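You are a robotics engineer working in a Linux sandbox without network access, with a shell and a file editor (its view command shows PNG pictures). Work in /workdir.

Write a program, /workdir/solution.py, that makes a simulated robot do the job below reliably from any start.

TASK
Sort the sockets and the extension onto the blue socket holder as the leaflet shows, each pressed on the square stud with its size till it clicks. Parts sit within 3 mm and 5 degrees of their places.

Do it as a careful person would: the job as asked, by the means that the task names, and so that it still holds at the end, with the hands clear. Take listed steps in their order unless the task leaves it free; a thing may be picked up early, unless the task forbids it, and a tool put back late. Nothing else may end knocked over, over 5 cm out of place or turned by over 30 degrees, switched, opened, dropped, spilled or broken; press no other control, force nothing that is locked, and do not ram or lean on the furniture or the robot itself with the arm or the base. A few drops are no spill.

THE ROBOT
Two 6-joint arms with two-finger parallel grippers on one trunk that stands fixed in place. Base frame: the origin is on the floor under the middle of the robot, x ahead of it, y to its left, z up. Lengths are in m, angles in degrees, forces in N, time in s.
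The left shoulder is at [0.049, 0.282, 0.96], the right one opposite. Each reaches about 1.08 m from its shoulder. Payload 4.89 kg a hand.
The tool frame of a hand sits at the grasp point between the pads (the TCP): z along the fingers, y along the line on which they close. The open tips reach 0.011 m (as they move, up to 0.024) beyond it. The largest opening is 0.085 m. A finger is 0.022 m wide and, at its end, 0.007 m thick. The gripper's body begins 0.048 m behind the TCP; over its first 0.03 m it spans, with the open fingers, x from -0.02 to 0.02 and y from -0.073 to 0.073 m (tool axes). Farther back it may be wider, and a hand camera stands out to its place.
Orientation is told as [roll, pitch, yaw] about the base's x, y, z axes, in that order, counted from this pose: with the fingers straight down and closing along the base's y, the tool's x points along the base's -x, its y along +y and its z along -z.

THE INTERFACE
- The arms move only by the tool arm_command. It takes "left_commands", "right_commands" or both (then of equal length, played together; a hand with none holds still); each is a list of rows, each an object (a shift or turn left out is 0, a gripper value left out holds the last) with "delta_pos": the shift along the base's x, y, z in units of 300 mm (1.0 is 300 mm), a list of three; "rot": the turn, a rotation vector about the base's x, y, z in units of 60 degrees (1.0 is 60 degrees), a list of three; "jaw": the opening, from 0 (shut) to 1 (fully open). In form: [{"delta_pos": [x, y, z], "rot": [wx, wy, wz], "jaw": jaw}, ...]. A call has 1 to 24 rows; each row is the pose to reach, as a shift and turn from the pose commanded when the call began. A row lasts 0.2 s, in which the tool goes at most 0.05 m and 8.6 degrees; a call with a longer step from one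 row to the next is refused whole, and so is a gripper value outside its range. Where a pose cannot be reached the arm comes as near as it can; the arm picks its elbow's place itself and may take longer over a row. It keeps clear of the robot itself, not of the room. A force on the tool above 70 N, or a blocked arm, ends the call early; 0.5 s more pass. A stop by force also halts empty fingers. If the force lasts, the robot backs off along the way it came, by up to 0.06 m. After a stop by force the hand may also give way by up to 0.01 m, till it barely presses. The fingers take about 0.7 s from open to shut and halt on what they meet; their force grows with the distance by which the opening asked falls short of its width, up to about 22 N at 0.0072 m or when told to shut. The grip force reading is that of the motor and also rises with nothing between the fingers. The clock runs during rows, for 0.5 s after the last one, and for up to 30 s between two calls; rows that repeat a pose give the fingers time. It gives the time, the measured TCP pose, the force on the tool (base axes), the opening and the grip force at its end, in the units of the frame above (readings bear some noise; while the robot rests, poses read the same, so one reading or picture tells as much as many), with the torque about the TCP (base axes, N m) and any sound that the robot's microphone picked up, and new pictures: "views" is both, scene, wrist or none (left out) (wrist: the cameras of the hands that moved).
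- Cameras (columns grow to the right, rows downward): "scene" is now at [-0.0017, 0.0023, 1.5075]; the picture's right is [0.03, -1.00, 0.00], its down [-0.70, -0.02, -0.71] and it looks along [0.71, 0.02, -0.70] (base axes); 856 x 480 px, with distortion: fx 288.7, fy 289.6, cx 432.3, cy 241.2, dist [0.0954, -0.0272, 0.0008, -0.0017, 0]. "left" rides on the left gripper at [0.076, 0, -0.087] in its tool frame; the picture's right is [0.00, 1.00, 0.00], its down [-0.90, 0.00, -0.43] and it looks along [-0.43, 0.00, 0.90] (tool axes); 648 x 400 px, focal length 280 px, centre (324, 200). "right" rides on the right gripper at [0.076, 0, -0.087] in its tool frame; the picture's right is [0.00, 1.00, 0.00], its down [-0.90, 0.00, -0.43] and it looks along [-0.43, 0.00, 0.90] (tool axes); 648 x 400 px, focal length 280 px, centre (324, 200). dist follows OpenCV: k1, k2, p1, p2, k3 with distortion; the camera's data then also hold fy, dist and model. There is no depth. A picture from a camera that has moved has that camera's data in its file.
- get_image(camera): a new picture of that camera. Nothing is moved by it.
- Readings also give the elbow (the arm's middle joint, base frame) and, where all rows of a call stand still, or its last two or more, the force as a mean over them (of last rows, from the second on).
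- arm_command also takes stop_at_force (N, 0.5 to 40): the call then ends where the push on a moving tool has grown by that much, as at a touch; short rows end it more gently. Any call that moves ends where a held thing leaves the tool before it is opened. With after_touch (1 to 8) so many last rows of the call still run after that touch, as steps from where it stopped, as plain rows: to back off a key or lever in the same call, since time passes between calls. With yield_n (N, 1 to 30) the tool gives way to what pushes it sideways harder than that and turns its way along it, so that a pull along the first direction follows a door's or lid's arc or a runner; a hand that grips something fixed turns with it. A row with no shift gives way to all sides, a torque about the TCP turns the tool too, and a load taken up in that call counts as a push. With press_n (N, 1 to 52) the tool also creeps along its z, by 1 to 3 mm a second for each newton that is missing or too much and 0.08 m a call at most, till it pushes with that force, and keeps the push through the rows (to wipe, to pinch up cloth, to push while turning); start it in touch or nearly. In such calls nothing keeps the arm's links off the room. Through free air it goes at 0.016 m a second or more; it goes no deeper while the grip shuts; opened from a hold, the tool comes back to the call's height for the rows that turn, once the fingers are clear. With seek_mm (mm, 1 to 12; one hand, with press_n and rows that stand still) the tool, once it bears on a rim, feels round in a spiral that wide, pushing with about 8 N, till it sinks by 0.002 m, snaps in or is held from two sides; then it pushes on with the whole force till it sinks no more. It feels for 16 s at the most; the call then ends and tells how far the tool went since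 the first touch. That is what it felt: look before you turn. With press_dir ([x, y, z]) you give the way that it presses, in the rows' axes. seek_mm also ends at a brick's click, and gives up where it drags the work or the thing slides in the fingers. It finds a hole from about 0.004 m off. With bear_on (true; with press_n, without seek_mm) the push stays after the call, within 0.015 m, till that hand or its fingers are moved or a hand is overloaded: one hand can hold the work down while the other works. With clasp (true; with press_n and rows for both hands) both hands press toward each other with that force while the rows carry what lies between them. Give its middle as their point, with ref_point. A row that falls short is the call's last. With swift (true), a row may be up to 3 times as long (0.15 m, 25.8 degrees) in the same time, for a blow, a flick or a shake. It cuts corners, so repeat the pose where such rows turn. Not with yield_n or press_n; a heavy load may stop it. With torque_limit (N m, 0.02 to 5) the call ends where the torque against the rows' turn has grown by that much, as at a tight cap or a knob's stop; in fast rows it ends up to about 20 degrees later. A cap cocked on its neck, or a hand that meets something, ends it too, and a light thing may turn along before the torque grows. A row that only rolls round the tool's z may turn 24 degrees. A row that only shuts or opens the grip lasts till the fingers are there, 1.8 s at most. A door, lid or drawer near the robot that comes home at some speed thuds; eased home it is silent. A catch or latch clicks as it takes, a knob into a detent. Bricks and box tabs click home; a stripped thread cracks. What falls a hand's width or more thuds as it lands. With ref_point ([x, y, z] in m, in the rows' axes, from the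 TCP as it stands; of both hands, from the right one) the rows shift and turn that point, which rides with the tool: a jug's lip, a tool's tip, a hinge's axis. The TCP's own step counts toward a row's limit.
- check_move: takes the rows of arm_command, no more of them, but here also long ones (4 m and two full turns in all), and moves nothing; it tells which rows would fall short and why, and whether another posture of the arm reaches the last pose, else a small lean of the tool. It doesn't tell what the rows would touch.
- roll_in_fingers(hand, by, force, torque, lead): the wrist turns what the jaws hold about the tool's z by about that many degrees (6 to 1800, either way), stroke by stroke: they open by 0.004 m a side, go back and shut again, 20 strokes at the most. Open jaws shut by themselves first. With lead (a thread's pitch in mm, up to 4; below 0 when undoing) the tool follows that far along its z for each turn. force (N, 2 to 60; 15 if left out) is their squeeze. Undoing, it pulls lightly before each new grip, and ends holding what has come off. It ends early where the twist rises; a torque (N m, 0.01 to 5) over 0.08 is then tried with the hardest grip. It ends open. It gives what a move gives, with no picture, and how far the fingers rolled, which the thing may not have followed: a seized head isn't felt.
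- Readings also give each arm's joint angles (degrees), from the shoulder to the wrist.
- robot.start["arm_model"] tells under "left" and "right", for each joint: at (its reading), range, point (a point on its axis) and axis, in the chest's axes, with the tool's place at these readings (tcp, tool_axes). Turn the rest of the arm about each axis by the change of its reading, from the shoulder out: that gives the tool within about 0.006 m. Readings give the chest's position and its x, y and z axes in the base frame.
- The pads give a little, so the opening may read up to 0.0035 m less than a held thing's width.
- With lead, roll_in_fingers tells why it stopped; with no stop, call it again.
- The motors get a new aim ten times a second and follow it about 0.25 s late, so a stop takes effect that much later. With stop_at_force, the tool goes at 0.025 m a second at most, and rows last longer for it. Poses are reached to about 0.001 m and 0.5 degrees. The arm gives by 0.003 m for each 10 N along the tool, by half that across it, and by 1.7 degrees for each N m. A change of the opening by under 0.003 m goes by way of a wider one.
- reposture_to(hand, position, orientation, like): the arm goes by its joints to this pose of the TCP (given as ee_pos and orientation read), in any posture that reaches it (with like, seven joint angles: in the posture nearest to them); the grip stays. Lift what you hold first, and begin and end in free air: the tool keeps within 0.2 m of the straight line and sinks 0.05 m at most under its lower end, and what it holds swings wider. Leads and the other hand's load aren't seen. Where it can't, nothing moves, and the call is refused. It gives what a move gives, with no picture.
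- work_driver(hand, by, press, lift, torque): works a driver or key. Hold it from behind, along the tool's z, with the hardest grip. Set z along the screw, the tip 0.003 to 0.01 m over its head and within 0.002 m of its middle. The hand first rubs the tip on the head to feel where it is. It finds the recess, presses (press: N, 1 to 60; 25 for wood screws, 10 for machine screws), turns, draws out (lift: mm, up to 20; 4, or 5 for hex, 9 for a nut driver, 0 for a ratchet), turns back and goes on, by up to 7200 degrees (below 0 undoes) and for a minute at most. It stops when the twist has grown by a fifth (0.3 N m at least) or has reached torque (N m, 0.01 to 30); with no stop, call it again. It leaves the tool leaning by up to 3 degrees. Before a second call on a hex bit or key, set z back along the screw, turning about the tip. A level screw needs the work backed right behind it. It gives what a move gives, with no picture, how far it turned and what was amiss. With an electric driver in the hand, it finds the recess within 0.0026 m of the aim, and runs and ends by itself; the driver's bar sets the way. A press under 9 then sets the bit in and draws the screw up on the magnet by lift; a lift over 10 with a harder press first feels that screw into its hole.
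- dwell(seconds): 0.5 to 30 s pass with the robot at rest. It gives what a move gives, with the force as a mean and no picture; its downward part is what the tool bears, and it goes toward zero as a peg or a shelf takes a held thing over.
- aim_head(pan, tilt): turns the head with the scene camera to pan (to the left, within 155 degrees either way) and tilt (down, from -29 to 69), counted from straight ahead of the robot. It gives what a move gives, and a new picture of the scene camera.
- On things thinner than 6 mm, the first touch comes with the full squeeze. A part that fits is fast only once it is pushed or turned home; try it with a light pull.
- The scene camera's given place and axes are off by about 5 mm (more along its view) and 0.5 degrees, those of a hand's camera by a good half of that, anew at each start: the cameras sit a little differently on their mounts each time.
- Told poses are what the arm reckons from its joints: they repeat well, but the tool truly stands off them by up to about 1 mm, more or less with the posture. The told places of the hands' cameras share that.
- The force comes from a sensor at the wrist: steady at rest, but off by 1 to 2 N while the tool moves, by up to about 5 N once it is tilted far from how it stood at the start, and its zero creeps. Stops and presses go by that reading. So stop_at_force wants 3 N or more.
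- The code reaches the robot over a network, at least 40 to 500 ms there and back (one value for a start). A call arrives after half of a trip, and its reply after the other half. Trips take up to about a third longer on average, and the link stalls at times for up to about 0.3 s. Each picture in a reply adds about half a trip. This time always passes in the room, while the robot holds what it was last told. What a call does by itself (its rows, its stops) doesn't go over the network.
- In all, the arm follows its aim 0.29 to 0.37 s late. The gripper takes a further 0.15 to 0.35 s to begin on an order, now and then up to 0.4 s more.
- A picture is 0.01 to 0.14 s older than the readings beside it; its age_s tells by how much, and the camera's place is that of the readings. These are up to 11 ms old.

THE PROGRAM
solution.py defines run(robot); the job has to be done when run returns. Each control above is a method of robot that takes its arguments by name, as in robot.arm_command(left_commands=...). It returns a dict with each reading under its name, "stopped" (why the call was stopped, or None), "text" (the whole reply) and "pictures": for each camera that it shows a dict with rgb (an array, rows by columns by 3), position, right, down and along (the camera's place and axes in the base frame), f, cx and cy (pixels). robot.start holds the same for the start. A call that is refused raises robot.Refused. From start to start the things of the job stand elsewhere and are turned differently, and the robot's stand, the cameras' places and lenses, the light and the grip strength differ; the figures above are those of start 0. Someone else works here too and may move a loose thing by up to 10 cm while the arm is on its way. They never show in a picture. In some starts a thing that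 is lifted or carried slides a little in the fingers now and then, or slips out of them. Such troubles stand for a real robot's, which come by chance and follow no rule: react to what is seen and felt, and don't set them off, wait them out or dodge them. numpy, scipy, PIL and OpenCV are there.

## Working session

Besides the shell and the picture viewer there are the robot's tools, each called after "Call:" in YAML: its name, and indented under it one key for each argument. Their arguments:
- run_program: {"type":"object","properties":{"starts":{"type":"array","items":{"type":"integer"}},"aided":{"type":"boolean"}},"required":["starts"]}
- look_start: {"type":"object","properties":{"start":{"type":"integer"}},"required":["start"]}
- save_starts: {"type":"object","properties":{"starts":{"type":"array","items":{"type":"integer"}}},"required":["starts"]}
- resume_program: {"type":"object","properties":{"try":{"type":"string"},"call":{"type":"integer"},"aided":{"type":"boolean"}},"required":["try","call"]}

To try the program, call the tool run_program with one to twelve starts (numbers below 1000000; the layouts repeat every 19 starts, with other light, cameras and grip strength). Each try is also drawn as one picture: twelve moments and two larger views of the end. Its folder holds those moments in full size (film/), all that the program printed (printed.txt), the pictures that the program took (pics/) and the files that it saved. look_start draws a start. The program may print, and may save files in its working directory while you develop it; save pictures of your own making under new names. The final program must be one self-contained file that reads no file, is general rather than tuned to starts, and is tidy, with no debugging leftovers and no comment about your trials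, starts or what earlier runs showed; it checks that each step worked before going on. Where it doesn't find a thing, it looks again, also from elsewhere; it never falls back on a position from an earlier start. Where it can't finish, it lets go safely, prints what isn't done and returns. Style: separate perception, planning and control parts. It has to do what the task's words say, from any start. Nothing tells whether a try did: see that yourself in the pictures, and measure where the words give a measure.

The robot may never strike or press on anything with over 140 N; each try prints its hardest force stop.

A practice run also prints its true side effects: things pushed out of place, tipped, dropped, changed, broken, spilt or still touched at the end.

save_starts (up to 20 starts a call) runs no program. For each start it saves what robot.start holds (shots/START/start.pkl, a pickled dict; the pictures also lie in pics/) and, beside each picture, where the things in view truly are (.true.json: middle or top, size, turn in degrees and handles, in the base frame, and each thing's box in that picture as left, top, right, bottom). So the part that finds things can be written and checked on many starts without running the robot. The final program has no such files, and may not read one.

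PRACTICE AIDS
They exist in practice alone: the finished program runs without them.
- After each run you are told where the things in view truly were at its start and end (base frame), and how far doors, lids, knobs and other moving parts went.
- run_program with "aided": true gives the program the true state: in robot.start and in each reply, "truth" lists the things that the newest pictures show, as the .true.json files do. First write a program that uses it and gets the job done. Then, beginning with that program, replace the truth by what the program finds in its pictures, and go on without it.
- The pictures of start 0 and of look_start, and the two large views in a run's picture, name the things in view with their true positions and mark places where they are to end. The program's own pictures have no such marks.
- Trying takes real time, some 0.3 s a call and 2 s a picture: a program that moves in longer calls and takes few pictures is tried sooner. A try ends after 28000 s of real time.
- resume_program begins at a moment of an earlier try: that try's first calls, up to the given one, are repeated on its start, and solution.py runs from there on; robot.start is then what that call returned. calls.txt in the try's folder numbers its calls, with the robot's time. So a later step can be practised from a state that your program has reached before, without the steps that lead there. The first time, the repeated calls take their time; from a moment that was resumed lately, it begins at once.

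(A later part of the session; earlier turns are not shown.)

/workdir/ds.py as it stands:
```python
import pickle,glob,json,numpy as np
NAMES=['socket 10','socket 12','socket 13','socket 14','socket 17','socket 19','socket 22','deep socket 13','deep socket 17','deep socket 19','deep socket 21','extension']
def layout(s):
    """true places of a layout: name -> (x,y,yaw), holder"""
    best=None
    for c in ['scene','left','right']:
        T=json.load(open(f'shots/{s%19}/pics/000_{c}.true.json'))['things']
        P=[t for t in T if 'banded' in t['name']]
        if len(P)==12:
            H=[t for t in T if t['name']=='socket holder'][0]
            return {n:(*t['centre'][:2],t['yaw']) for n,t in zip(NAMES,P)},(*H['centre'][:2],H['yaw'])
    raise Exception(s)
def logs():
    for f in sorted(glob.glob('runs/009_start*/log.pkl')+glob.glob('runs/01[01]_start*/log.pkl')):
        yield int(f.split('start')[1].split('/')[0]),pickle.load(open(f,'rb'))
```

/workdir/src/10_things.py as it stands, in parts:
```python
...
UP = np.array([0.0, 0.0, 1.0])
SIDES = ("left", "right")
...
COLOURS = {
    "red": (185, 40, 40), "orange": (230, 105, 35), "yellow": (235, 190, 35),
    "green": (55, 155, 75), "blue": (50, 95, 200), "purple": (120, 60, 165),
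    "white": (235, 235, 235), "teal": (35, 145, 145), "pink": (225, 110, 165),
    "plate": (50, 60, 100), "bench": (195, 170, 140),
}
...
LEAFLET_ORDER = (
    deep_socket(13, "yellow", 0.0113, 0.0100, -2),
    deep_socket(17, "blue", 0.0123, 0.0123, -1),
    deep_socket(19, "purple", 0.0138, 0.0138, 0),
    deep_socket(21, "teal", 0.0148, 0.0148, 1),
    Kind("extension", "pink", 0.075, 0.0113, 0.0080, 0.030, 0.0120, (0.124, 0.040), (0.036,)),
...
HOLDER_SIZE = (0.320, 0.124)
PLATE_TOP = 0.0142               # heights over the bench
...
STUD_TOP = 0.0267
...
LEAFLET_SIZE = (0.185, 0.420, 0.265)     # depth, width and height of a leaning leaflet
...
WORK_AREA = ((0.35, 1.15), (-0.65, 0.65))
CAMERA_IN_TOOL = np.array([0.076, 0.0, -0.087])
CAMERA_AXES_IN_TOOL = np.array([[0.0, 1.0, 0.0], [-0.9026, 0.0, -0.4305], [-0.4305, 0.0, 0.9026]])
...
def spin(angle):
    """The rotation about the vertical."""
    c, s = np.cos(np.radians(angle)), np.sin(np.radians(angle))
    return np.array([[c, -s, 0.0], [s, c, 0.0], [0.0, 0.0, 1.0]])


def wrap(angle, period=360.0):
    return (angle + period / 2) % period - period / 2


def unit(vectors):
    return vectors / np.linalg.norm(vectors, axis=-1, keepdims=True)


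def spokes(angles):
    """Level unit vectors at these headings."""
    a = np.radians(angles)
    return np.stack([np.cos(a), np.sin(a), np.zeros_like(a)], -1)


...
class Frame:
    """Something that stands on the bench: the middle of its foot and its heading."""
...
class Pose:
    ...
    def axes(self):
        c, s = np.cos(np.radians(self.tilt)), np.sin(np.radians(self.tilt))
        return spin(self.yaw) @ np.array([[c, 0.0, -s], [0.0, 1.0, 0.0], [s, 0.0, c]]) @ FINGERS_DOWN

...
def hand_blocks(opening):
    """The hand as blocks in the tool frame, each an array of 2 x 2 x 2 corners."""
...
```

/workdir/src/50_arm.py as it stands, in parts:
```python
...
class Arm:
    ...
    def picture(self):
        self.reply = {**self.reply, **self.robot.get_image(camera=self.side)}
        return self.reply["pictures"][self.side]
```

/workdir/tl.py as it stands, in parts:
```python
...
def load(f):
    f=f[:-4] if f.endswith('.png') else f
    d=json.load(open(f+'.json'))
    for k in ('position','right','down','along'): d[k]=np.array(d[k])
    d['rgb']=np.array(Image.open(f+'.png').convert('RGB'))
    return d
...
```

View /workdir/pics/a.png

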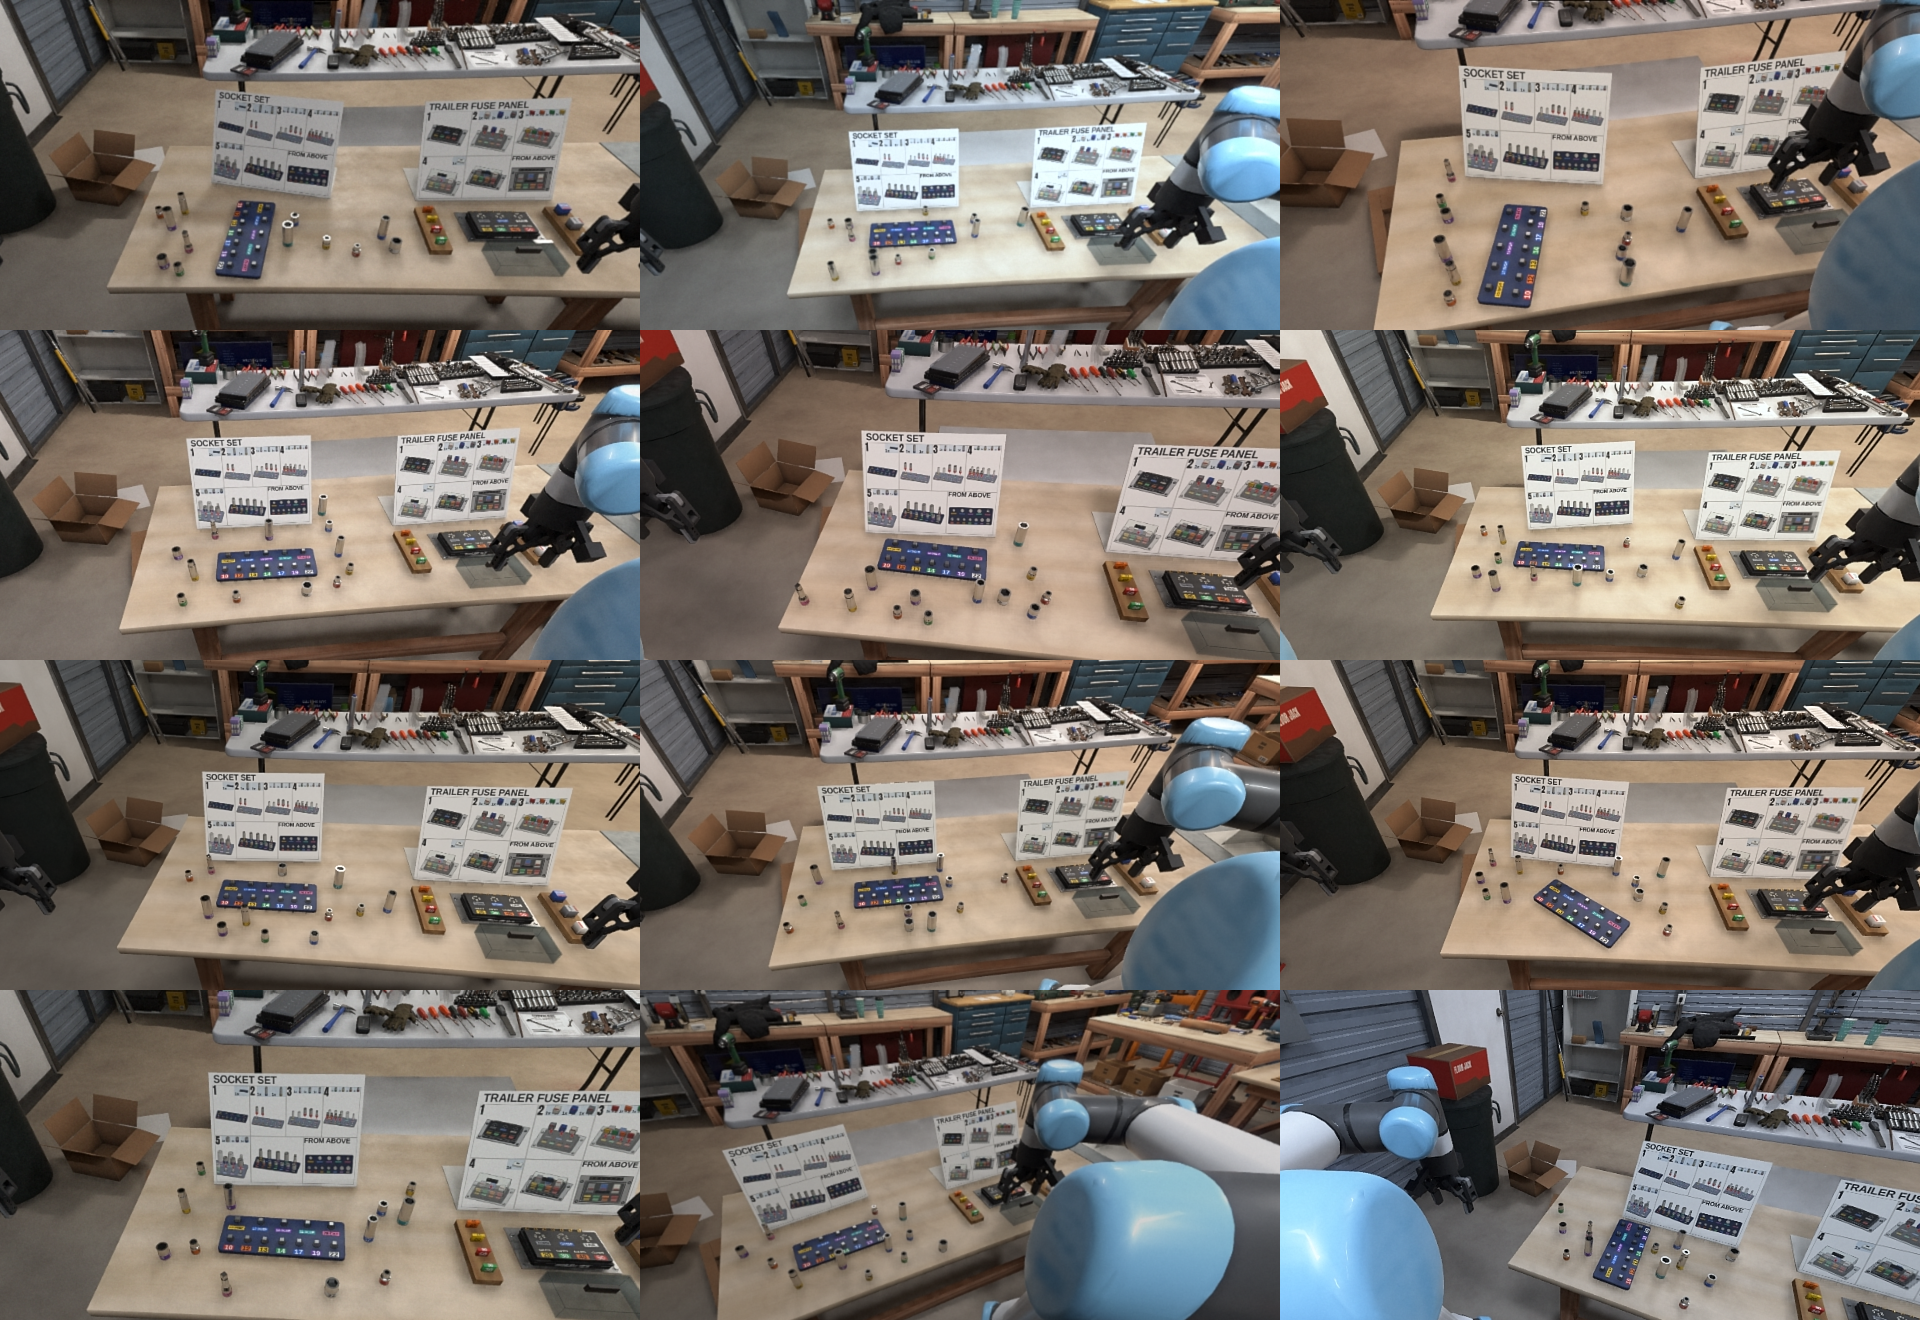

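```bash
cd /workdir && python -c "
from ds import *
for s in range(19):
    T=[]
    for c in ['scene','left','right']: T+=json.load(open(f'shots/{s}/pics/000_{c}.true.json'))['things']
    Ls={t['name']:t for t in T if 'leaflet' in t['name']}
    P,H=layout(s)
    out=[]
    for n,t in Ls.items():
        a=np.radians(t['yaw']+90); f=np.array([np.cos(a),np.sin(a)]); l=np.array([-f[1],f[0]])
        c=np.array(t['centre'][:2]); best=[]
        for k,p in P.items():
            d=np.array(p[:2])-c; u,v=d@f+.0965,abs(d@l)-.21
            best.append((np.hypot(max(-u,0),max(v,0)),k[-9:],round(u,3),round(v,3)))
        best.sort(); out.append((n[:6],t['centre'],t['yaw'],[b[1:] for b in best[:2] if b[0]<.1]))
    print(s,str(out).replace('np.float64',''))
print(Ls)
"

```

```text
0 []
1 []
2 []
3 []
4 []
5 []
6 []
7 []
8 []
9 []
10 []
11 []
12 []
13 []
14 []
15 []
16 []
17 []
18 []
{}
```

```bash
cd /workdir && python -c "
import json
d=json.load(open('shots/3/pics/000_scene.true.json')); print(d.keys()); print([t['name'] for t in d['things']]); print(d['things'][0])
for k in d:
    if k!='things': print(k,str(d[k])[:600])
"; cat summ.py; grep -o "leaflet[^;]*;" -r runs/010_start2*/ --include=*.txt | head -5; ls runs/010_start20 runs/010_start20/pics | head -40
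```

```text
dict_keys(['time_s', 'things'])
['socket holder', 'banded short socket', 'banded short socket', 'banded short socket', 'banded short socket', 'banded short socket', 'banded short socket', 'banded short socket', 'banded deep socket', 'banded deep socket', 'banded deep socket', 'banded deep socket', 'banded short extension', 'maxi fuse', 'maxi fuse']
{'name': 'socket holder', 'centre': [0.775, -0.044, 0.753], 'size': [0.32, 0.124, 0.027], 'yaw': -91.0, 'tilt': 0, 'foot_top_z': [0.74, 0.767], 'box': [377, 221, 463, 249]}
time_s 0.0
import json,pickle
for s in range(19):
    T={}
    for c in ['scene','left','right']:
        for t in json.load(open(f'shots/{s}/pics/000_{c}.true.json'))['things']:
            T[(t['name'],tuple(t['centre']))]=t
    d=pickle.load(open(f'shots/{s}/start.pkl','rb'))
    print('START',s,d['left_ee_pos'],d['right_ee_pos'],d['head pan, tilt'], len(T))
    for t in T.values():
        if 'fuse' in t['name']: continue
        print('   ',t['name'][7:] if 'band' in t['name'] else t['name'],t['centre'],t['size'],t['yaw'],t['tilt'])
runs/010_start20:
calls.txt
film
film.png
log.pkl
pics
printed.txt
solution.py

runs/010_start20/pics:
000_left.json
000_left.png
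000_right.json
000_right.png
000_scene.json
000_scene.png
004_scene.json
004_scene.png
006_left.json
006_left.png
009_left.json
009_left.png
011_left.json
011_left.png
014_left.json
014_left.png
016_left.json
016_left.png
019_left.json
019_left.png
021_left.json
021_left.png
024_left.json
024_left.png
026_left.json
026_left.png
029_left.json
029_left.png
031_left.json
031_left.png
```

```bash
cd /workdir && python -c "
from ds import *
LL={}
for s,log in logs():
    T=[t for v in log['views'] for t in v[3].get('truth',[])]
    Ls={t['name']:t for t in T if 'leaflet' in t['name']}; LL[s]=Ls
    P,H=layout(s)
    out=[]
    for n,t in Ls.items():
        a=np.radians(t['yaw']+90); f=np.array([np.cos(a),np.sin(a)]); l=np.array([-f[1],f[0]])
        c=np.array(t['centre'][:2]); best=[]
        for k,p in P.items():
            d=np.array(p[:2])-c; u,v=d@f+.0965,abs(d@l)-.21
            best.append((np.hypot(max(-u,0),max(v,0)),k[-9:],float(round(u,3)),float(round(v,3))))
        best.sort(); out.append((n[:6],t['centre'][:2],t['yaw'],[b[1:] for b in best[:2] if b[0]<.1]))
    print(s,out)
print(Ls)
pickle.dump(LL,open('leaflets.pkl','wb'))
"

```

```text
19 [('socket', [1.134, 0.042], -102.0, [])]
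20 [('socket', [1.058, -0.019], -90.0, [('socket 13', -0.034, -0.142), ('socket 19', -0.096, 0.019)])]
21 [('socket', [0.956, -0.111], -105.0, [('extension', -0.014, 0.038)])]
22 [('socket', [1.076, -0.018], -91.0, [('socket 21', 0.062, 0.048), ('extension', -0.049, -0.068)])]
23 [('socket', [0.898, 0.072], -87.0, [('socket 21', -0.02, 0.071)])]
24 [('socket', [1.05, -0.031], -83.0, [])]
25 [('socket', [1.094, 0.161], -86.0, [('extension', -0.065, -0.026), ('socket 22', -0.07, -0.142)])]
26 [('socket', [0.965, 0.009], -90.0, [('socket 13', -0.042, -0.179), ('socket 17', -0.048, 0.001)])]
27 [('socket', [0.991, 0.012], -96.0, [('socket 17', -0.034, -0.004), ('socket 12', -0.059, -0.208)])]
28 [('socket', [0.952, 0.059], -88.0, [('socket 14', 0.053, 0.045), ('socket 19', -0.088, -0.06)])]
29 [('socket', [1.051, -0.014], -83.0, [('extension', -0.041, -0.017)])]
30 [('socket', [1.016, -0.04], -90.0, [('socket 22', -0.061, -0.022), ('socket 17', -0.081, -0.195)])]
31 [('socket', [1.001, 0.145], -83.0, [('extension', -0.079, -0.172), ('socket 13', -0.084, -0.093)])]
{'socket set leaflet': {'name': 'socket set leaflet', 'centre': [1.001, 0.145, 0.873], 'size': [0.42, 0.193, 0.265], 'yaw': -83.0, 'tilt': 0, 'foot_top_z': [0.74, 1.005]}}
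```

```bash
cd /workdir && cat > src/20_view.py <<'EOF'


# ======================================================================================
# Perception
# ======================================================================================

class View:
    """A picture with its camera. mount is the shift and turn by which the camera truly sits otherwise."""

    def __init__(self, picture, mount=np.zeros(6), opening=None):
        self.rgb = np.asarray(picture["rgb"], np.float32)
        u, _, vt = np.linalg.svd(np.array([picture[k] for k in ("right", "down", "along")], float))
        self.told_axes, self.told_position = u @ vt, np.array(picture["position"], float)
        self.focal = np.array([picture["f"], picture.get("fy") or picture["f"]])
        self.centre = np.array([picture["cx"], picture["cy"]])
        self.distortion = picture.get("dist")
        self.opening = opening
        self.remount(mount)

    def remount(self, mount):
        self.position = self.told_position + mount[:3] @ self.told_axes
        self.axes = Rotation.from_rotvec(mount[3:]).as_matrix() @ self.told_axes

    def project(self, points):
        local = (points - self.position) @ self.axes.T
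        flat = local[..., :2] / np.maximum(local[..., 2:], 0.005)
        if self.distortion is not None:
            k1, k2, p1, p2, k3 = self.distortion
            flat = np.clip(flat, -1.7, 1.7)
            x, y = flat[..., 0], flat[..., 1]
            r = np.minimum(x * x + y * y, 3.0)
            gain = 1 + r * (k1 + r * (k2 + r * k3))
            flat = np.stack([x * gain + 2 * p1 * x * y + p2 * (r + 2 * x * x),
                             y * gain + 2 * p2 * x * y + p1 * (r + 2 * y * y)], -1)
        return flat * self.focal + self.centre

    def on_plane(self, pixels, z):
        """Where the rays through these pixels of a hand camera meet a level plane."""
        flat = (pixels - self.centre) / self.focal
        rays = np.concatenate([flat, np.ones_like(flat[..., :1])], -1) @ self.axes
        return self.position + rays * ((z - self.position[2]) / np.minimum(rays[..., 2:], -1e-3))

    def clear(self, hidden=(), margin=3):
        """A mask of the pixels that neither the hand nor one of the hidden point sets covers."""
        mask = np.ones(self.rgb.shape[:2], np.uint8)
        shapes = list(hidden)
        if self.opening is not None:
            tool_axes = self.told_axes.T @ CAMERA_AXES_IN_TOOL
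            shapes += [self.told_position + (block.reshape(-1, 3) - CAMERA_IN_TOOL) @ tool_axes.T
                       for block in hand_blocks(self.opening)[:-3]]
        for points in shapes:
            if ((points - self.position) @ self.axes[2]).max() > 0.02:
                outline = np.clip(self.project(points), -3000, 3000).round().astype(np.int32)
                cv2.fillConvexPoly(mask, cv2.convexHull(outline), 0)
        kernel = np.ones((2 * margin + 1,) * 2, np.uint8)
        return cv2.erode(mask, kernel, borderValue=0).astype(np.float32)


def sample(image, pixels, quality=cv2.INTER_LINEAR):
    """An image's values at these pixel places; zero beyond its border."""
    shape = pixels.shape[:-1]
    count = int(np.prod(shape))
    grid = np.full((-(-count // 1024) * 1024, 2), -9.0, np.float32)
    grid[:count] = pixels.reshape(-1, 2) - 0.5
    values = cv2.remap(image, grid.reshape(-1, 1024, 2), None, quality)
    return values.reshape((len(grid),) + image.shape[2:])[:count].reshape(shape + image.shape[2:])


def level_grid(xs, ys, z):
    x, y = np.meshgrid(xs, ys, indexing="ij")
    return np.stack([x, y, np.full_like(x, z)], -1)


def balanced(view, bench):
    """The picture with its colours scaled so that the bench has its usual colour."""
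    (x0, x1), (y0, y1) = WORK_AREA
    grid = level_grid(np.arange(x0 + 0.1, x1 - 0.15, 0.01), np.arange(y0 + 0.25, y1 - 0.25, 0.01), bench)
    pixels = view.project(grid).reshape(-1, 2)
    colours = sample(view.rgb, pixels[sample(view.clear(), pixels) > 0.99])
    if len(colours) < 20:
        return view.rgb
    warm = colours[:, 0] - colours[:, 2] + 0.15 * colours[:, 1]
    return view.rgb * (COLOURS["bench"] / np.maximum(np.median(colours[warm >= np.median(warm)], 0), 1)).astype(np.float32)


def find_edges(image, view, points, along, outward, reach, first):
    """Search across modelled edges for the real ones.

    Gives the pixels found, the edges' normals in the picture and the strength of each edge. Where first
    is set, the first clear edge from outside counts, elsewhere the strongest.
    """
    pixels = view.project(points)
    normals = unit((view.project(points + 1e-4 * along) - pixels)[:, ::-1] * (1, -1) + 1e-12)
    normals *= np.where(((view.project(points + 1e-4 * outward) - pixels) * normals).sum(1) < 0, -1, 1)[:, None]
    steps = np.arange(-reach, reach + 0.01, 0.25)
    lines = pixels[:, None, None] + steps[:, None, None] * normals[:, None, None]
    lines = lines + np.array([-1.0, 0.0, 1.0])[:, None] * (normals[:, ::-1] * (1, -1))[:, None, None]
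    profiles = sample(image, lines, cv2.INTER_CUBIC).mean(2).reshape(len(points), len(steps), -1)
    slope = 4 * np.linalg.norm(gaussian_filter1d(profiles, 2, axis=1, order=1, mode="nearest"), axis=2)
    peaks = np.zeros(slope.shape, bool)
    peaks[:, 1:-1] = (slope[:, 1:-1] >= slope[:, :-2]) & (slope[:, 1:-1] > slope[:, 2:])
    peaks &= slope > 0.35 * slope.max(1, keepdims=True)
    best = np.where(first, len(steps) - 1 - peaks[:, ::-1].argmax(1), (slope * peaks).argmax(1))
    best = np.clip(best, 1, len(steps) - 2)
    before, top, after = (slope[np.arange(len(points)), best + d] for d in (-1, 0, 1))
    offset = steps[best] + 0.125 * (before - after) / np.minimum(before - 2 * top + after, -1e-9)
    return pixels + offset[:, None] * normals, normals, top * peaks.any(1)


# ---- the holder and the leaflets ------------------------------------------------------

def label_of(kind):
    """The middle and the size of a stud's label, in the holder's frame."""
    u, v = kind.stud
    return ((u, 0.016), (0.042, 0.012)) if v > 0 else ((u, -0.052), (0.024, 0.015))


def rectangle_edges(middle, size, z, spacing):
    """Points on a level rectangle's sides, with the outward direction at each."""
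    points, outward = [], []
    for axis in (0, 1):
        count = max(3, round(size[1 - axis] / spacing))
        for sign in (-1, 1):
            for share in np.linspace(-0.38, 0.38, count):
                point, out = [*middle, z], [0.0, 0.0, 0.0]
                point[axis] += sign * size[axis] / 2
                point[1 - axis] += share * size[1 - axis]
                out[axis] = sign
                points.append(point)
                outward.append(out)
    return np.array(points), np.array(outward)


def holder_edges():
    labels = [rectangle_edges(*label_of(kind), PLATE_TOP, 0.005) for kind in LEAFLET_ORDER]
    rim = rectangle_edges((0, 0), HOLDER_SIZE, PLATE_TOP - 0.0025, 0.010)
    points, outward = (np.concatenate(rows) for rows in zip(*labels, rim))
    return points, outward, np.arange(len(points)) < len(points) - len(rim[0])


def cylinder(foot, radius, low, high, axis=UP):
    ring = radius * spokes(np.arange(0, 360, 30))
    return np.concatenate([foot + low * axis + ring, foot + high * axis + ring])


def label_likeness(image, view, clear, holder):
    """How well the labels' colours go with a holder that lies like this, from -1 to 1."""
    spots = np.array([(du, dv, 0) for du in (-0.35, 0, 0.35) for dv in (-0.25, 0.25)])
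    points = np.array([(*middle, PLATE_TOP) + spots * (*size, 0) for middle, size in map(label_of, LEAFLET_ORDER)])
    pixels = view.project(holder.points(points))
    weight = sample(clear, pixels).mean(1)[:, None] ** 2 + 1e-6
    seen, known = sample(image, pixels).mean(1), np.array([COLOURS[kind.colour] for kind in LEAFLET_ORDER], float)
    seen, known = (c - c.mean(1, keepdims=True) for c in (seen, known))
    seen, known = (c - (weight * c).sum(0) / weight.sum() for c in (seen, known))
    return (weight * seen * known).sum() / np.sqrt((weight * seen ** 2).sum() * (weight * known ** 2).sum() + 1e-9)


def find_holder(view, heights, hidden=()):
    """Search a picture for the holder, on benches of these heights; None if it isn't there."""
    cell = 0.004
    image, clear = balanced(view, np.mean(heights)), view.clear(hidden)
    blueness = (image[..., 2] - image[..., 0]) / (image[..., 2] + image[..., 0] + 30)
    plate = np.clip((blueness - 0.06) / 0.14, -1, 1) * clear
    xs, ys = (np.arange(low - 0.15, high + 0.15, cell) for low, high in WORK_AREA)
    offsets = level_grid(*[np.arange(-48, 49) * cell] * 2, 0.0)
    yaws = np.arange(0, 180, 3.0)
    templates = []
    for yaw in yaws:
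        beyond = (np.abs((offsets @ spin(yaw))[..., :2]) - np.array(HOLDER_SIZE) / 2).max(-1)
        templates.append((np.clip(-beyond / cell, -1, 1) * np.where(beyond < 0, 1.0, beyond < 0.02)).astype(np.float32))
    best_score, best = 0.0, None
    for z in heights:
        above = sample(plate, view.project(level_grid(xs, ys, z + PLATE_TOP / 2)))
        for yaw, template in zip(yaws, templates):
            scores = cv2.matchTemplate(above, template, cv2.TM_CCORR) / np.abs(template).sum()
            i, j = np.unravel_index(scores.argmax(), scores.shape)
            if scores[i, j] > best_score:
                best_score, best = scores[i, j], Frame(np.array([xs[i + 48], ys[j + 48], z]), yaw)
    if best_score < 0.2:
        return None
    ways = [best, Frame(best.foot, best.yaw - 180)]
    likeness = [label_likeness(image, view, clear, way) for way in ways]
    return ways[np.argmax(likeness)] if max(likeness) > 0.3 else None


def fit_holder(views, guess, hidden=(), reaches=(8, 5, 3, 2), calibrate=False):
    """Fit the holder to the edges in these views, and with calibrate the camera's mount too.

    Gives the holder and the mount; the holder is None where the edges don't bear the fit out.
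    """
    points, outward, on_label = holder_edges()
    state = np.r_[guess.foot, guess.yaw, np.zeros(6 * calibrate)]
    start = state.copy()
    spread = np.r_[0.02, 0.02, 0.02 if calibrate else 0.001, 5.0, [0.004] * 3 * calibrate, [0.006] * 3 * calibrate]

    def placed(state):
        for view in views if calibrate else ():
            view.remount(state[4:])
        return Frame(state[:3], state[3])

    def misses(state):
        holder = placed(state)
        gaps = [((view.project(holder.points(points[used])) - pixels) * normals).sum(1)
                for view, (used, pixels, normals) in zip(views, found)]
        return np.concatenate(gaps + [0.3 * (state - start) / spread])

    for reach in reaches:
        holder, found, expected = placed(state), [], 0
        world, out = holder.points(points), outward @ spin(holder.yaw).T
        studs = [cylinder(holder.points([*kind.stud, 0]), 0.008, PLATE_TOP, STUD_TOP) for kind in LEAFLET_ORDER]
        for view in views:
            shown = sample(view.clear([*hidden, *studs], margin=2), view.project(world)) > 0.99
            shown &= on_label | (((view.position - world) * out).sum(1) < -0.02)
            shown &= np.linalg.norm(world - view.position, axis=1) < 0.4
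            pixels, normals, strength = find_edges(np.sqrt(view.rgb), view, world, np.cross(out, UP), out, reach, on_label)
            used = shown & (strength > 0.25)
            found.append((used, pixels[used], normals[used]))
            expected += shown.sum()
        fit = least_squares(misses, state, loss="cauchy", f_scale=max(0.3, reach / 5 - 0.1), x_scale=spread)
        state = fit.x
    agreed = (np.abs(fit.fun[:-len(state)]) < 0.6).sum()
    fit_holder.info = (agreed, expected, np.median(np.abs(fit.fun)))
    return (placed(state) if agreed >= max(30, 0.6 * expected) else None), state[4:]


def leaflet_face(across, up):
    """Points of a leaflet's face, by shares of its width and height, from the middle of its front edge."""
    across, up = np.broadcast_arrays(across, up)
    return np.stack([up, across, up], -1) * LEAFLET_SIZE


def find_leaflets(view, bench):
    """The leaflets that lean on the bench: pale faces with a front edge on the wood."""
    image = balanced(view, bench)
    paper = np.clip((image[..., 2] / (image[..., 0] + 10) - 0.70) / 0.12, 0, 1) * np.clip(image[..., 1] / 60 - 1, 0, 1)
    paper = cv2.GaussianBlur(paper.astype(np.float32), (0, 0), 1.2)
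    across, up = np.linspace(-0.47, 0.47, 16), np.linspace(0.03, 0.97, 12)
    inside = np.concatenate([leaflet_face(across, 0.025), leaflet_face(across, 0.975),
                             leaflet_face(-0.485, up), leaflet_face(0.485, up)])
    outside = np.concatenate([leaflet_face(across, -0.025), leaflet_face(across, 1.025),
                              leaflet_face(-0.515, up), leaflet_face(0.515, up)])
    feet = level_grid(np.arange(0.6, 1.3, 0.005), np.arange(-1.0, 1.0, 0.005), bench).reshape(-1, 3)
    feet = feet[sample(paper, view.project(feet + leaflet_face(0.0, 0.03))) > 0.3]
    yaws = np.arange(-30, 31, 2.0)
    if not len(feet):
        return []
    scores = np.array([sum(sign * sample(paper, view.project(feet[:, None] + points @ spin(yaw).T)).mean(1)
                           for sign, points in ((1, inside), (-1, outside))) for yaw in yaws])
    leaflets = []
    while scores.max() > 0.33 and len(leaflets) < 2:
        turn, place = np.unravel_index(scores.argmax(), scores.shape)
        leaflets.append(Frame(feet[place], yaws[turn]))
        leaflets[-1].score = scores.max()
        scores[:, np.linalg.norm(feet - feet[place], axis=1) < 0.35] = 0
    return leaflets
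EOF
cat > build.sh <<'EOF'
#!/bin/sh
cd /workdir && cat src/[0-9]*.py > lib.py
EOF
chmod +x build.sh; ./build.sh
cat > t1.py <<'EOF'
from lib import *
from ds import *
import time
LL=pickle.load(open('leaflets.pkl','rb'))
np.set_printoptions(precision=1,suppress=True,linewidth=200)
CAL={}
for s,log in logs():
    P,H=layout(s); t0=time.time()
    v=View(log['scene']['pictures']['scene'])
    h=find_holder(v,np.arange(.68,.81,.02)); t1=time.time()
    print(s,'scene',(h.foot-[*H[:2],.74])*1e3,wrap(h.yaw-H[2]),round(t1-t0,1),end=' ')
    t=LL[s]['socket set leaflet']; a=t['yaw']+90; ft=np.array([*t['centre'][:2],.74])-spokes(a)*.0965
    print([((l.foot-ft)[:2]*1e3,l.yaw-a,round(float(l.score),2)) for l in find_leaflets(v,.74)],round(time.time()-t1,1))
    for side in SIDES:
        V=[View(r['pictures'][side],opening=.085) for tag,sd,ok,r in log['views'] if tag=='calib' and sd==side]
        g=find_holder(V[1],h.foot[2]+np.arange(-.02,.021,.01))
        if g is None: print('   none'); g=h
        f,m=fit_holder(V,g,calibrate=True,reaches=(10,8,5,3,2,2))
        print('    ',side,(g.foot-[*H[:2],.74])*1e3,wrap(g.yaw-H[2]),'fit',f and ((f.foot-[*H[:2],.74])*1e3,round(wrap(f.yaw-H[2]),2)),m[:3]*1e3,np.degrees(m[3:]).round(2).tolist(),fit_holder.info)
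        CAL[s,side]=(f and (f.foot,f.yaw),m)
pickle.dump(CAL,open('cal.pkl','wb'))
EOF
python t1.py 2>&1 | sed 's/np.float64//g; s/np.int64//g; s/array//g'
```

```text
19 scene [18. -8.  0.] 0.0 0.9 [(([ -34.6, -712.1]), (8.0), 0.55), (([ 20.4, -12.1]), (2.0), 0.52)] 4.7
     left [ 22.  -4. -10.] 0.0 fit None [-0.1 -2.3 -1. ] [0.2, -0.2, -0.08] ((377), (781), (0.29854156398364806))
     right [6. 0. 0.] 0.0 fit (([ 0.2, -0.2, -2.4]), (-0.12)) [-3.  -2.1 -0.5] [0.04, -0.19, -0.09] ((675), (767), (0.1422136752037138))
20 scene [ 18.  -2. -20.] 0.0 0.7 [(([-1.5, -1. ]), (0.0), 0.45), (([ -36.5, -711. ]), (-2.0), 0.38)] 6.2
     left [-2. -2.  0.] 0.0 fit None [-0.1  2.7  1.5] [0.08, -0.26, -0.1] ((403), (716), (0.40607471945840495))
     right [2. 2. 0.] 0.0 fit (([-0.1, -0.3,  4.5]), (0.55)) [-0.2  0.5  1. ] [0.25, -0.37, -0.08] ((487), (753), (0.43137134645709374))
21 scene [ 3. -7.  0.] -2.0 0.7 [(([ -7.8, -14. ]), (3.0), 0.56)] 6.8
   none
     left [ 3. -7.  0.] -2.0 fit (([ 0.6, -0.3,  1.1]), (-0.22)) [-1.7  1.6  0.7] [0.14, -0.16, -0.09] ((480), (762), (0.4530091802627497))
     right [ 27.   5. -20.] 178.0 fit None [  0.4 -12.9   0.2] [3.33, 0.79, 0.06] ((160), (785), (0.6574801458777644))
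22 scene [1. 8. 0.] 1.0 0.7 [(([5.5, 6.3]), (1.0), 0.47), (([ -44.5, -708.7]), (-1.0), 0.41)] 5.0
     left [1. 0. 0.] 1.0 fit (([ 0.4,  0.1, -0.1]), (-0.58)) [-0.6  1.2 -0. ] [-0.09, -0.1, -0.08] ((511), (766), (0.42089405403439306))
     right [1. 0. 0.] 1.0 fit (([-0.5, -0.6,  0. ]), (-0.62)) [-0.1  0.6  0.1] [-0.02, 0.0, -0.04] ((698), (767), (0.21193778113288092))
23 scene [2. 6. 0.] -1.0 0.6 [(([-1.6,  3.1]), (3.0), 0.58), (([ -21.6, -746.9]), (-7.0), 0.44)] 8.1
     left [2. 2. 0.] -1.0 fit (([-0.4, -0.1,  9.3]), (-0.17)) [-2.   2.6 -8.8] [0.06, -0.13, -0.13] ((666), (727), (0.25788051195491085))
     right [-2. -2. 10.] -1.0 fit (([  0.5,   0.3, -96.1]), (-1.19)) [  3.1 -42.9  96.7] [0.33, -0.02, -1.01] ((705), (803), (0.13672420179210926))
24 scene [-5. -1.  0.] 0.0 0.7 [(([-4.2, -2.2]), (1.0), 0.45), (([ -69.2, -642.2]), (-9.0), 0.42)] 5.7
     left [-1. -1. 10.] 0.0 fit (([0.6, 0.3, 2.7]), (-0.29)) [ 1.  -0.4 -0.5] [-0.1, -0.01, 0.0] ((677), (744), (0.28465018676920345))
     right [3. 3. 0.] 0.0 fit (([-0.1, -0.5,  0.7]), (-0.06)) [-1.2  0.8  0.2] [-0.28, -0.05, -0.06] ((453), (740), (0.4407703246517721))
25 scene [ 14.   8. -20.] 0.0 0.9 [(([-7.7,  5.7]), (0.0), 0.46), (([ -67.7, -724.3]), (-6.0), 0.45)] 5.6
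     left [2. 4. 0.] 0.0 fit (([-0.3, -1.4,  4.4]), (-0.41)) [-0.1  2.7  0.3] [-0.17, -0.0, -0.03] ((527), (747), (0.38914508374845075))
     right [6. 0. 0.] 0.0 fit None [ 3.3 -5.5  0.6] [0.1, 0.06, 0.05] ((432), (759), (0.4533169735758015))
26 scene [21.  9.  0.] 0.0 0.6 [(([16.5, 11. ]), (0.0), 0.51), (([ -28.5, -734. ]), (-4.0), 0.41)] 5.9
     left [ 5. -3.  0.] 0.0 fit (([ 1.2, -0.3,  0.8]), (0.46)) [ 1.   0.2 -3. ] [-0.04, -0.08, 0.01] ((695), (766), (0.12197594434343606))
     right [1. 1. 0.] 0.0 fit (([0.4, 0.1, 1. ]), (-0.12)) [1.6 1.7 2. ] [0.24, 0.15, 0.08] ((668), (752), (0.27489490898432745))
27 scene [-7. 10. 20.] -1.0 0.6 [(([10. , 12.9]), (2.0), 0.49), (([ -60. , -752.1]), (2.0), 0.46)] 5.8
     left [5. 2. 0.] -1.0 fit (([-0.1, -0.5,  2.6]), (0.11)) [-1.  -0.6 -1.5] [-0.03, 0.27, 0.02] ((683), (771), (0.2352889518792023))
     right [9. 2. 0.] -1.0 fit (([0.2, 0.4, 0.7]), (0.31)) [-2.4 -4.5 -3.4] [-0.13, -0.19, -0.11] ((498), (788), (0.39483925258294617))
28 scene [ 3. -6.  0.] 1.0 0.7 [(([ 9.4, -5.6]), (2.0), 0.48), (([ -70.6, -690.6]), (-6.0), 0.45)] 7.1
     left [-1. -2.  0.] 1.0 fit (([  -1.7,   -0.6, -111.4]), (-0.22)) [  2.3 -47.4  97.6] [0.05, 0.23, 0.11] ((721), (819), (0.20635241243238528))
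     right [-5. -2. 10.] 1.0 fit (([-0.2, -0.4,  1.4]), (-0.11)) [-2.5  2.6  0.8] [-0.03, -0.45, -0.21] ((685), (753), (0.23394097125950586))
29 scene [18. -3.  0.] -3.0 0.9 [(([14.8,  0.8]), (1.0), 0.5), (([ -55.2, -764.2]), (-11.0), 0.41)] 5.7
     left [2. 5. 0.] 0.0 fit (([ -1.4,   0.8, -53.7]), (-0.48)) [ -0.3 -23.9  47.9] [0.13, 0.3, 0.06] ((504), (817), (0.43466900906041306))
     right [-2.  1. 10.] 0.0 fit (([-0.1, -0.5,  1.6]), (-0.24)) [-2.4  0.2  0.4] [-0.07, -0.14, -0.12] ((533), (764), (0.3857719534142843))
30 scene [-6.  1.  0.] -2.0 0.6 [(([-9.5, -5. ]), (0.0), 0.44), (([ -49.5, -595. ]), (0.0), 0.39)] 6.1
     left [ 30.   5. -20.] 178.0 fit None [ 1.4 -8.7  0.1] [0.97, -0.15, -0.05] ((221), (813), (0.695957976852345))
     right [ 22.   5. -20.] -2.0 fit None [  69.4 -708.3 1601.1] [0.14, 28.55, -58.63] ((311), (838), (0.5575710041567667))
31 scene [-1.  4.  0.] 0.0 0.6 [(([ -75.2, -713.2]), (-9.0), 0.5), (([-5.2,  6.8]), (1.0), 0.45)] 6.9
     left [ 3.  0. 10.] 0.0 fit (([-0.2,  0.5,  1.9]), (-0.1)) [ 1.2 -0.3  0.2] [-0.5, 0.02, 0.07] ((666), (758), (0.2525202912315275))
     right [3. 0. 0.] 0.0 fit (([1. , 1.5, 0.4]), (-0.48)) [ 0.7 -0.   0.5] [-0.22, -0.11, -0.05] ((692), (758), (0.18214359771816974))
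```

```bash
cd /workdir && cat > t2.py <<'EOF'
from lib import *
from ds import *
np.set_printoptions(precision=2,suppress=True,linewidth=200)
ims=[]
for s,log in logs():
    if s not in (20,21,30,25): continue
    P,H=layout(s)
    side='right'
    V=[View(r['pictures'][side],opening=.085) for tag,sd,ok,r in log['views'] if tag=='calib' and sd==side]
    row=[]
    for v in V:
        g=Frame(np.array([*H[:2],.74]),H[2])
        f,m=fit_holder([v],g,calibrate=True,reaches=(8,5,3,2,2))
        print(s,f and (f.foot-g.foot)*1e3,m[:3]*1e3,np.degrees(m[3:]),fit_holder.info)
        im=(v.rgb*(.6+.4*v.clear()[...,None])).astype(np.uint8)
        for p in v.project((f or g).points(holder_edges()[0])):
            if abs(p).max()<1000: cv2.circle(im,(int(p[0]),int(p[1])),0,(0,255,0))
        row.append(im[::-1,::-1])
    ims.append(np.hstack(row))
cv2.imwrite('pics/a.png',np.vstack(ims)[...,::-1])
EOF
python t2.py | sed 's/np.float64//g; s/np.int64//g; s/array//g'
```

```text
20 [-1.26  0.86  4.52] [ 0.03 -0.02  0.18] [ 0.03 -0.21 -0.08] ((188), (241), (0.3173115809563686))
20 [-1.73 -0.55  5.01] [ 0.02 -0.02  0.2 ] [ 0.12 -0.27 -0.09] ((169), (272), (0.3169809354747473))
20 [-1.03 -0.79  4.12] [-0.02 -0.03  0.16] [ 0.12 -0.47 -0.09] ((152), (242), (0.327715175175505))
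21 [1.4  4.6  0.78] [-0.14  0.1   0.08] [-0.02  0.03  0.02] ((193), (239), (0.14317174583262113))
21 [-4.05  3.93  0.94] [-0.15  0.12  0.1 ] [0.   0.14 0.06] ((235), (251), (0.09408080237333105))
21 [-5.75 -0.51  1.13] [-0.17  0.09  0.09] [0.05 0.23 0.08] ((258), (275), (0.12765611040902825))
25 None [ 0.15 -0.16 -0.01] [0.1  0.14 0.06] ((140), (236), (0.39742480495955845))
25 [ 4.69 -2.91  1.74] [ 0.11 -0.19 -0.01] [0.22 0.04 0.02] ((146), (232), (0.4079320698487716))
25 [7.23 2.35 2.69] [ 0.18 -0.23  0.01] [0.42 0.6  0.08] ((162), (266), (0.47628635531092006))
30 None [ 0.    0.02 -0.17] [ 0.26 -0.14 -0.06] ((151), (264), (0.4659819700136596))
30 [ 1.17 -0.68 -4.48] [ 0.03  0.03 -0.17] [0.09 0.1  0.05] ((171), (263), (0.37710891440335015))
30 [ 2.48  3.09 -3.67] [ 0.02 -0.08 -0.19] [0.6  0.06 0.03] ((152), (251), (0.3926855427597437))
```

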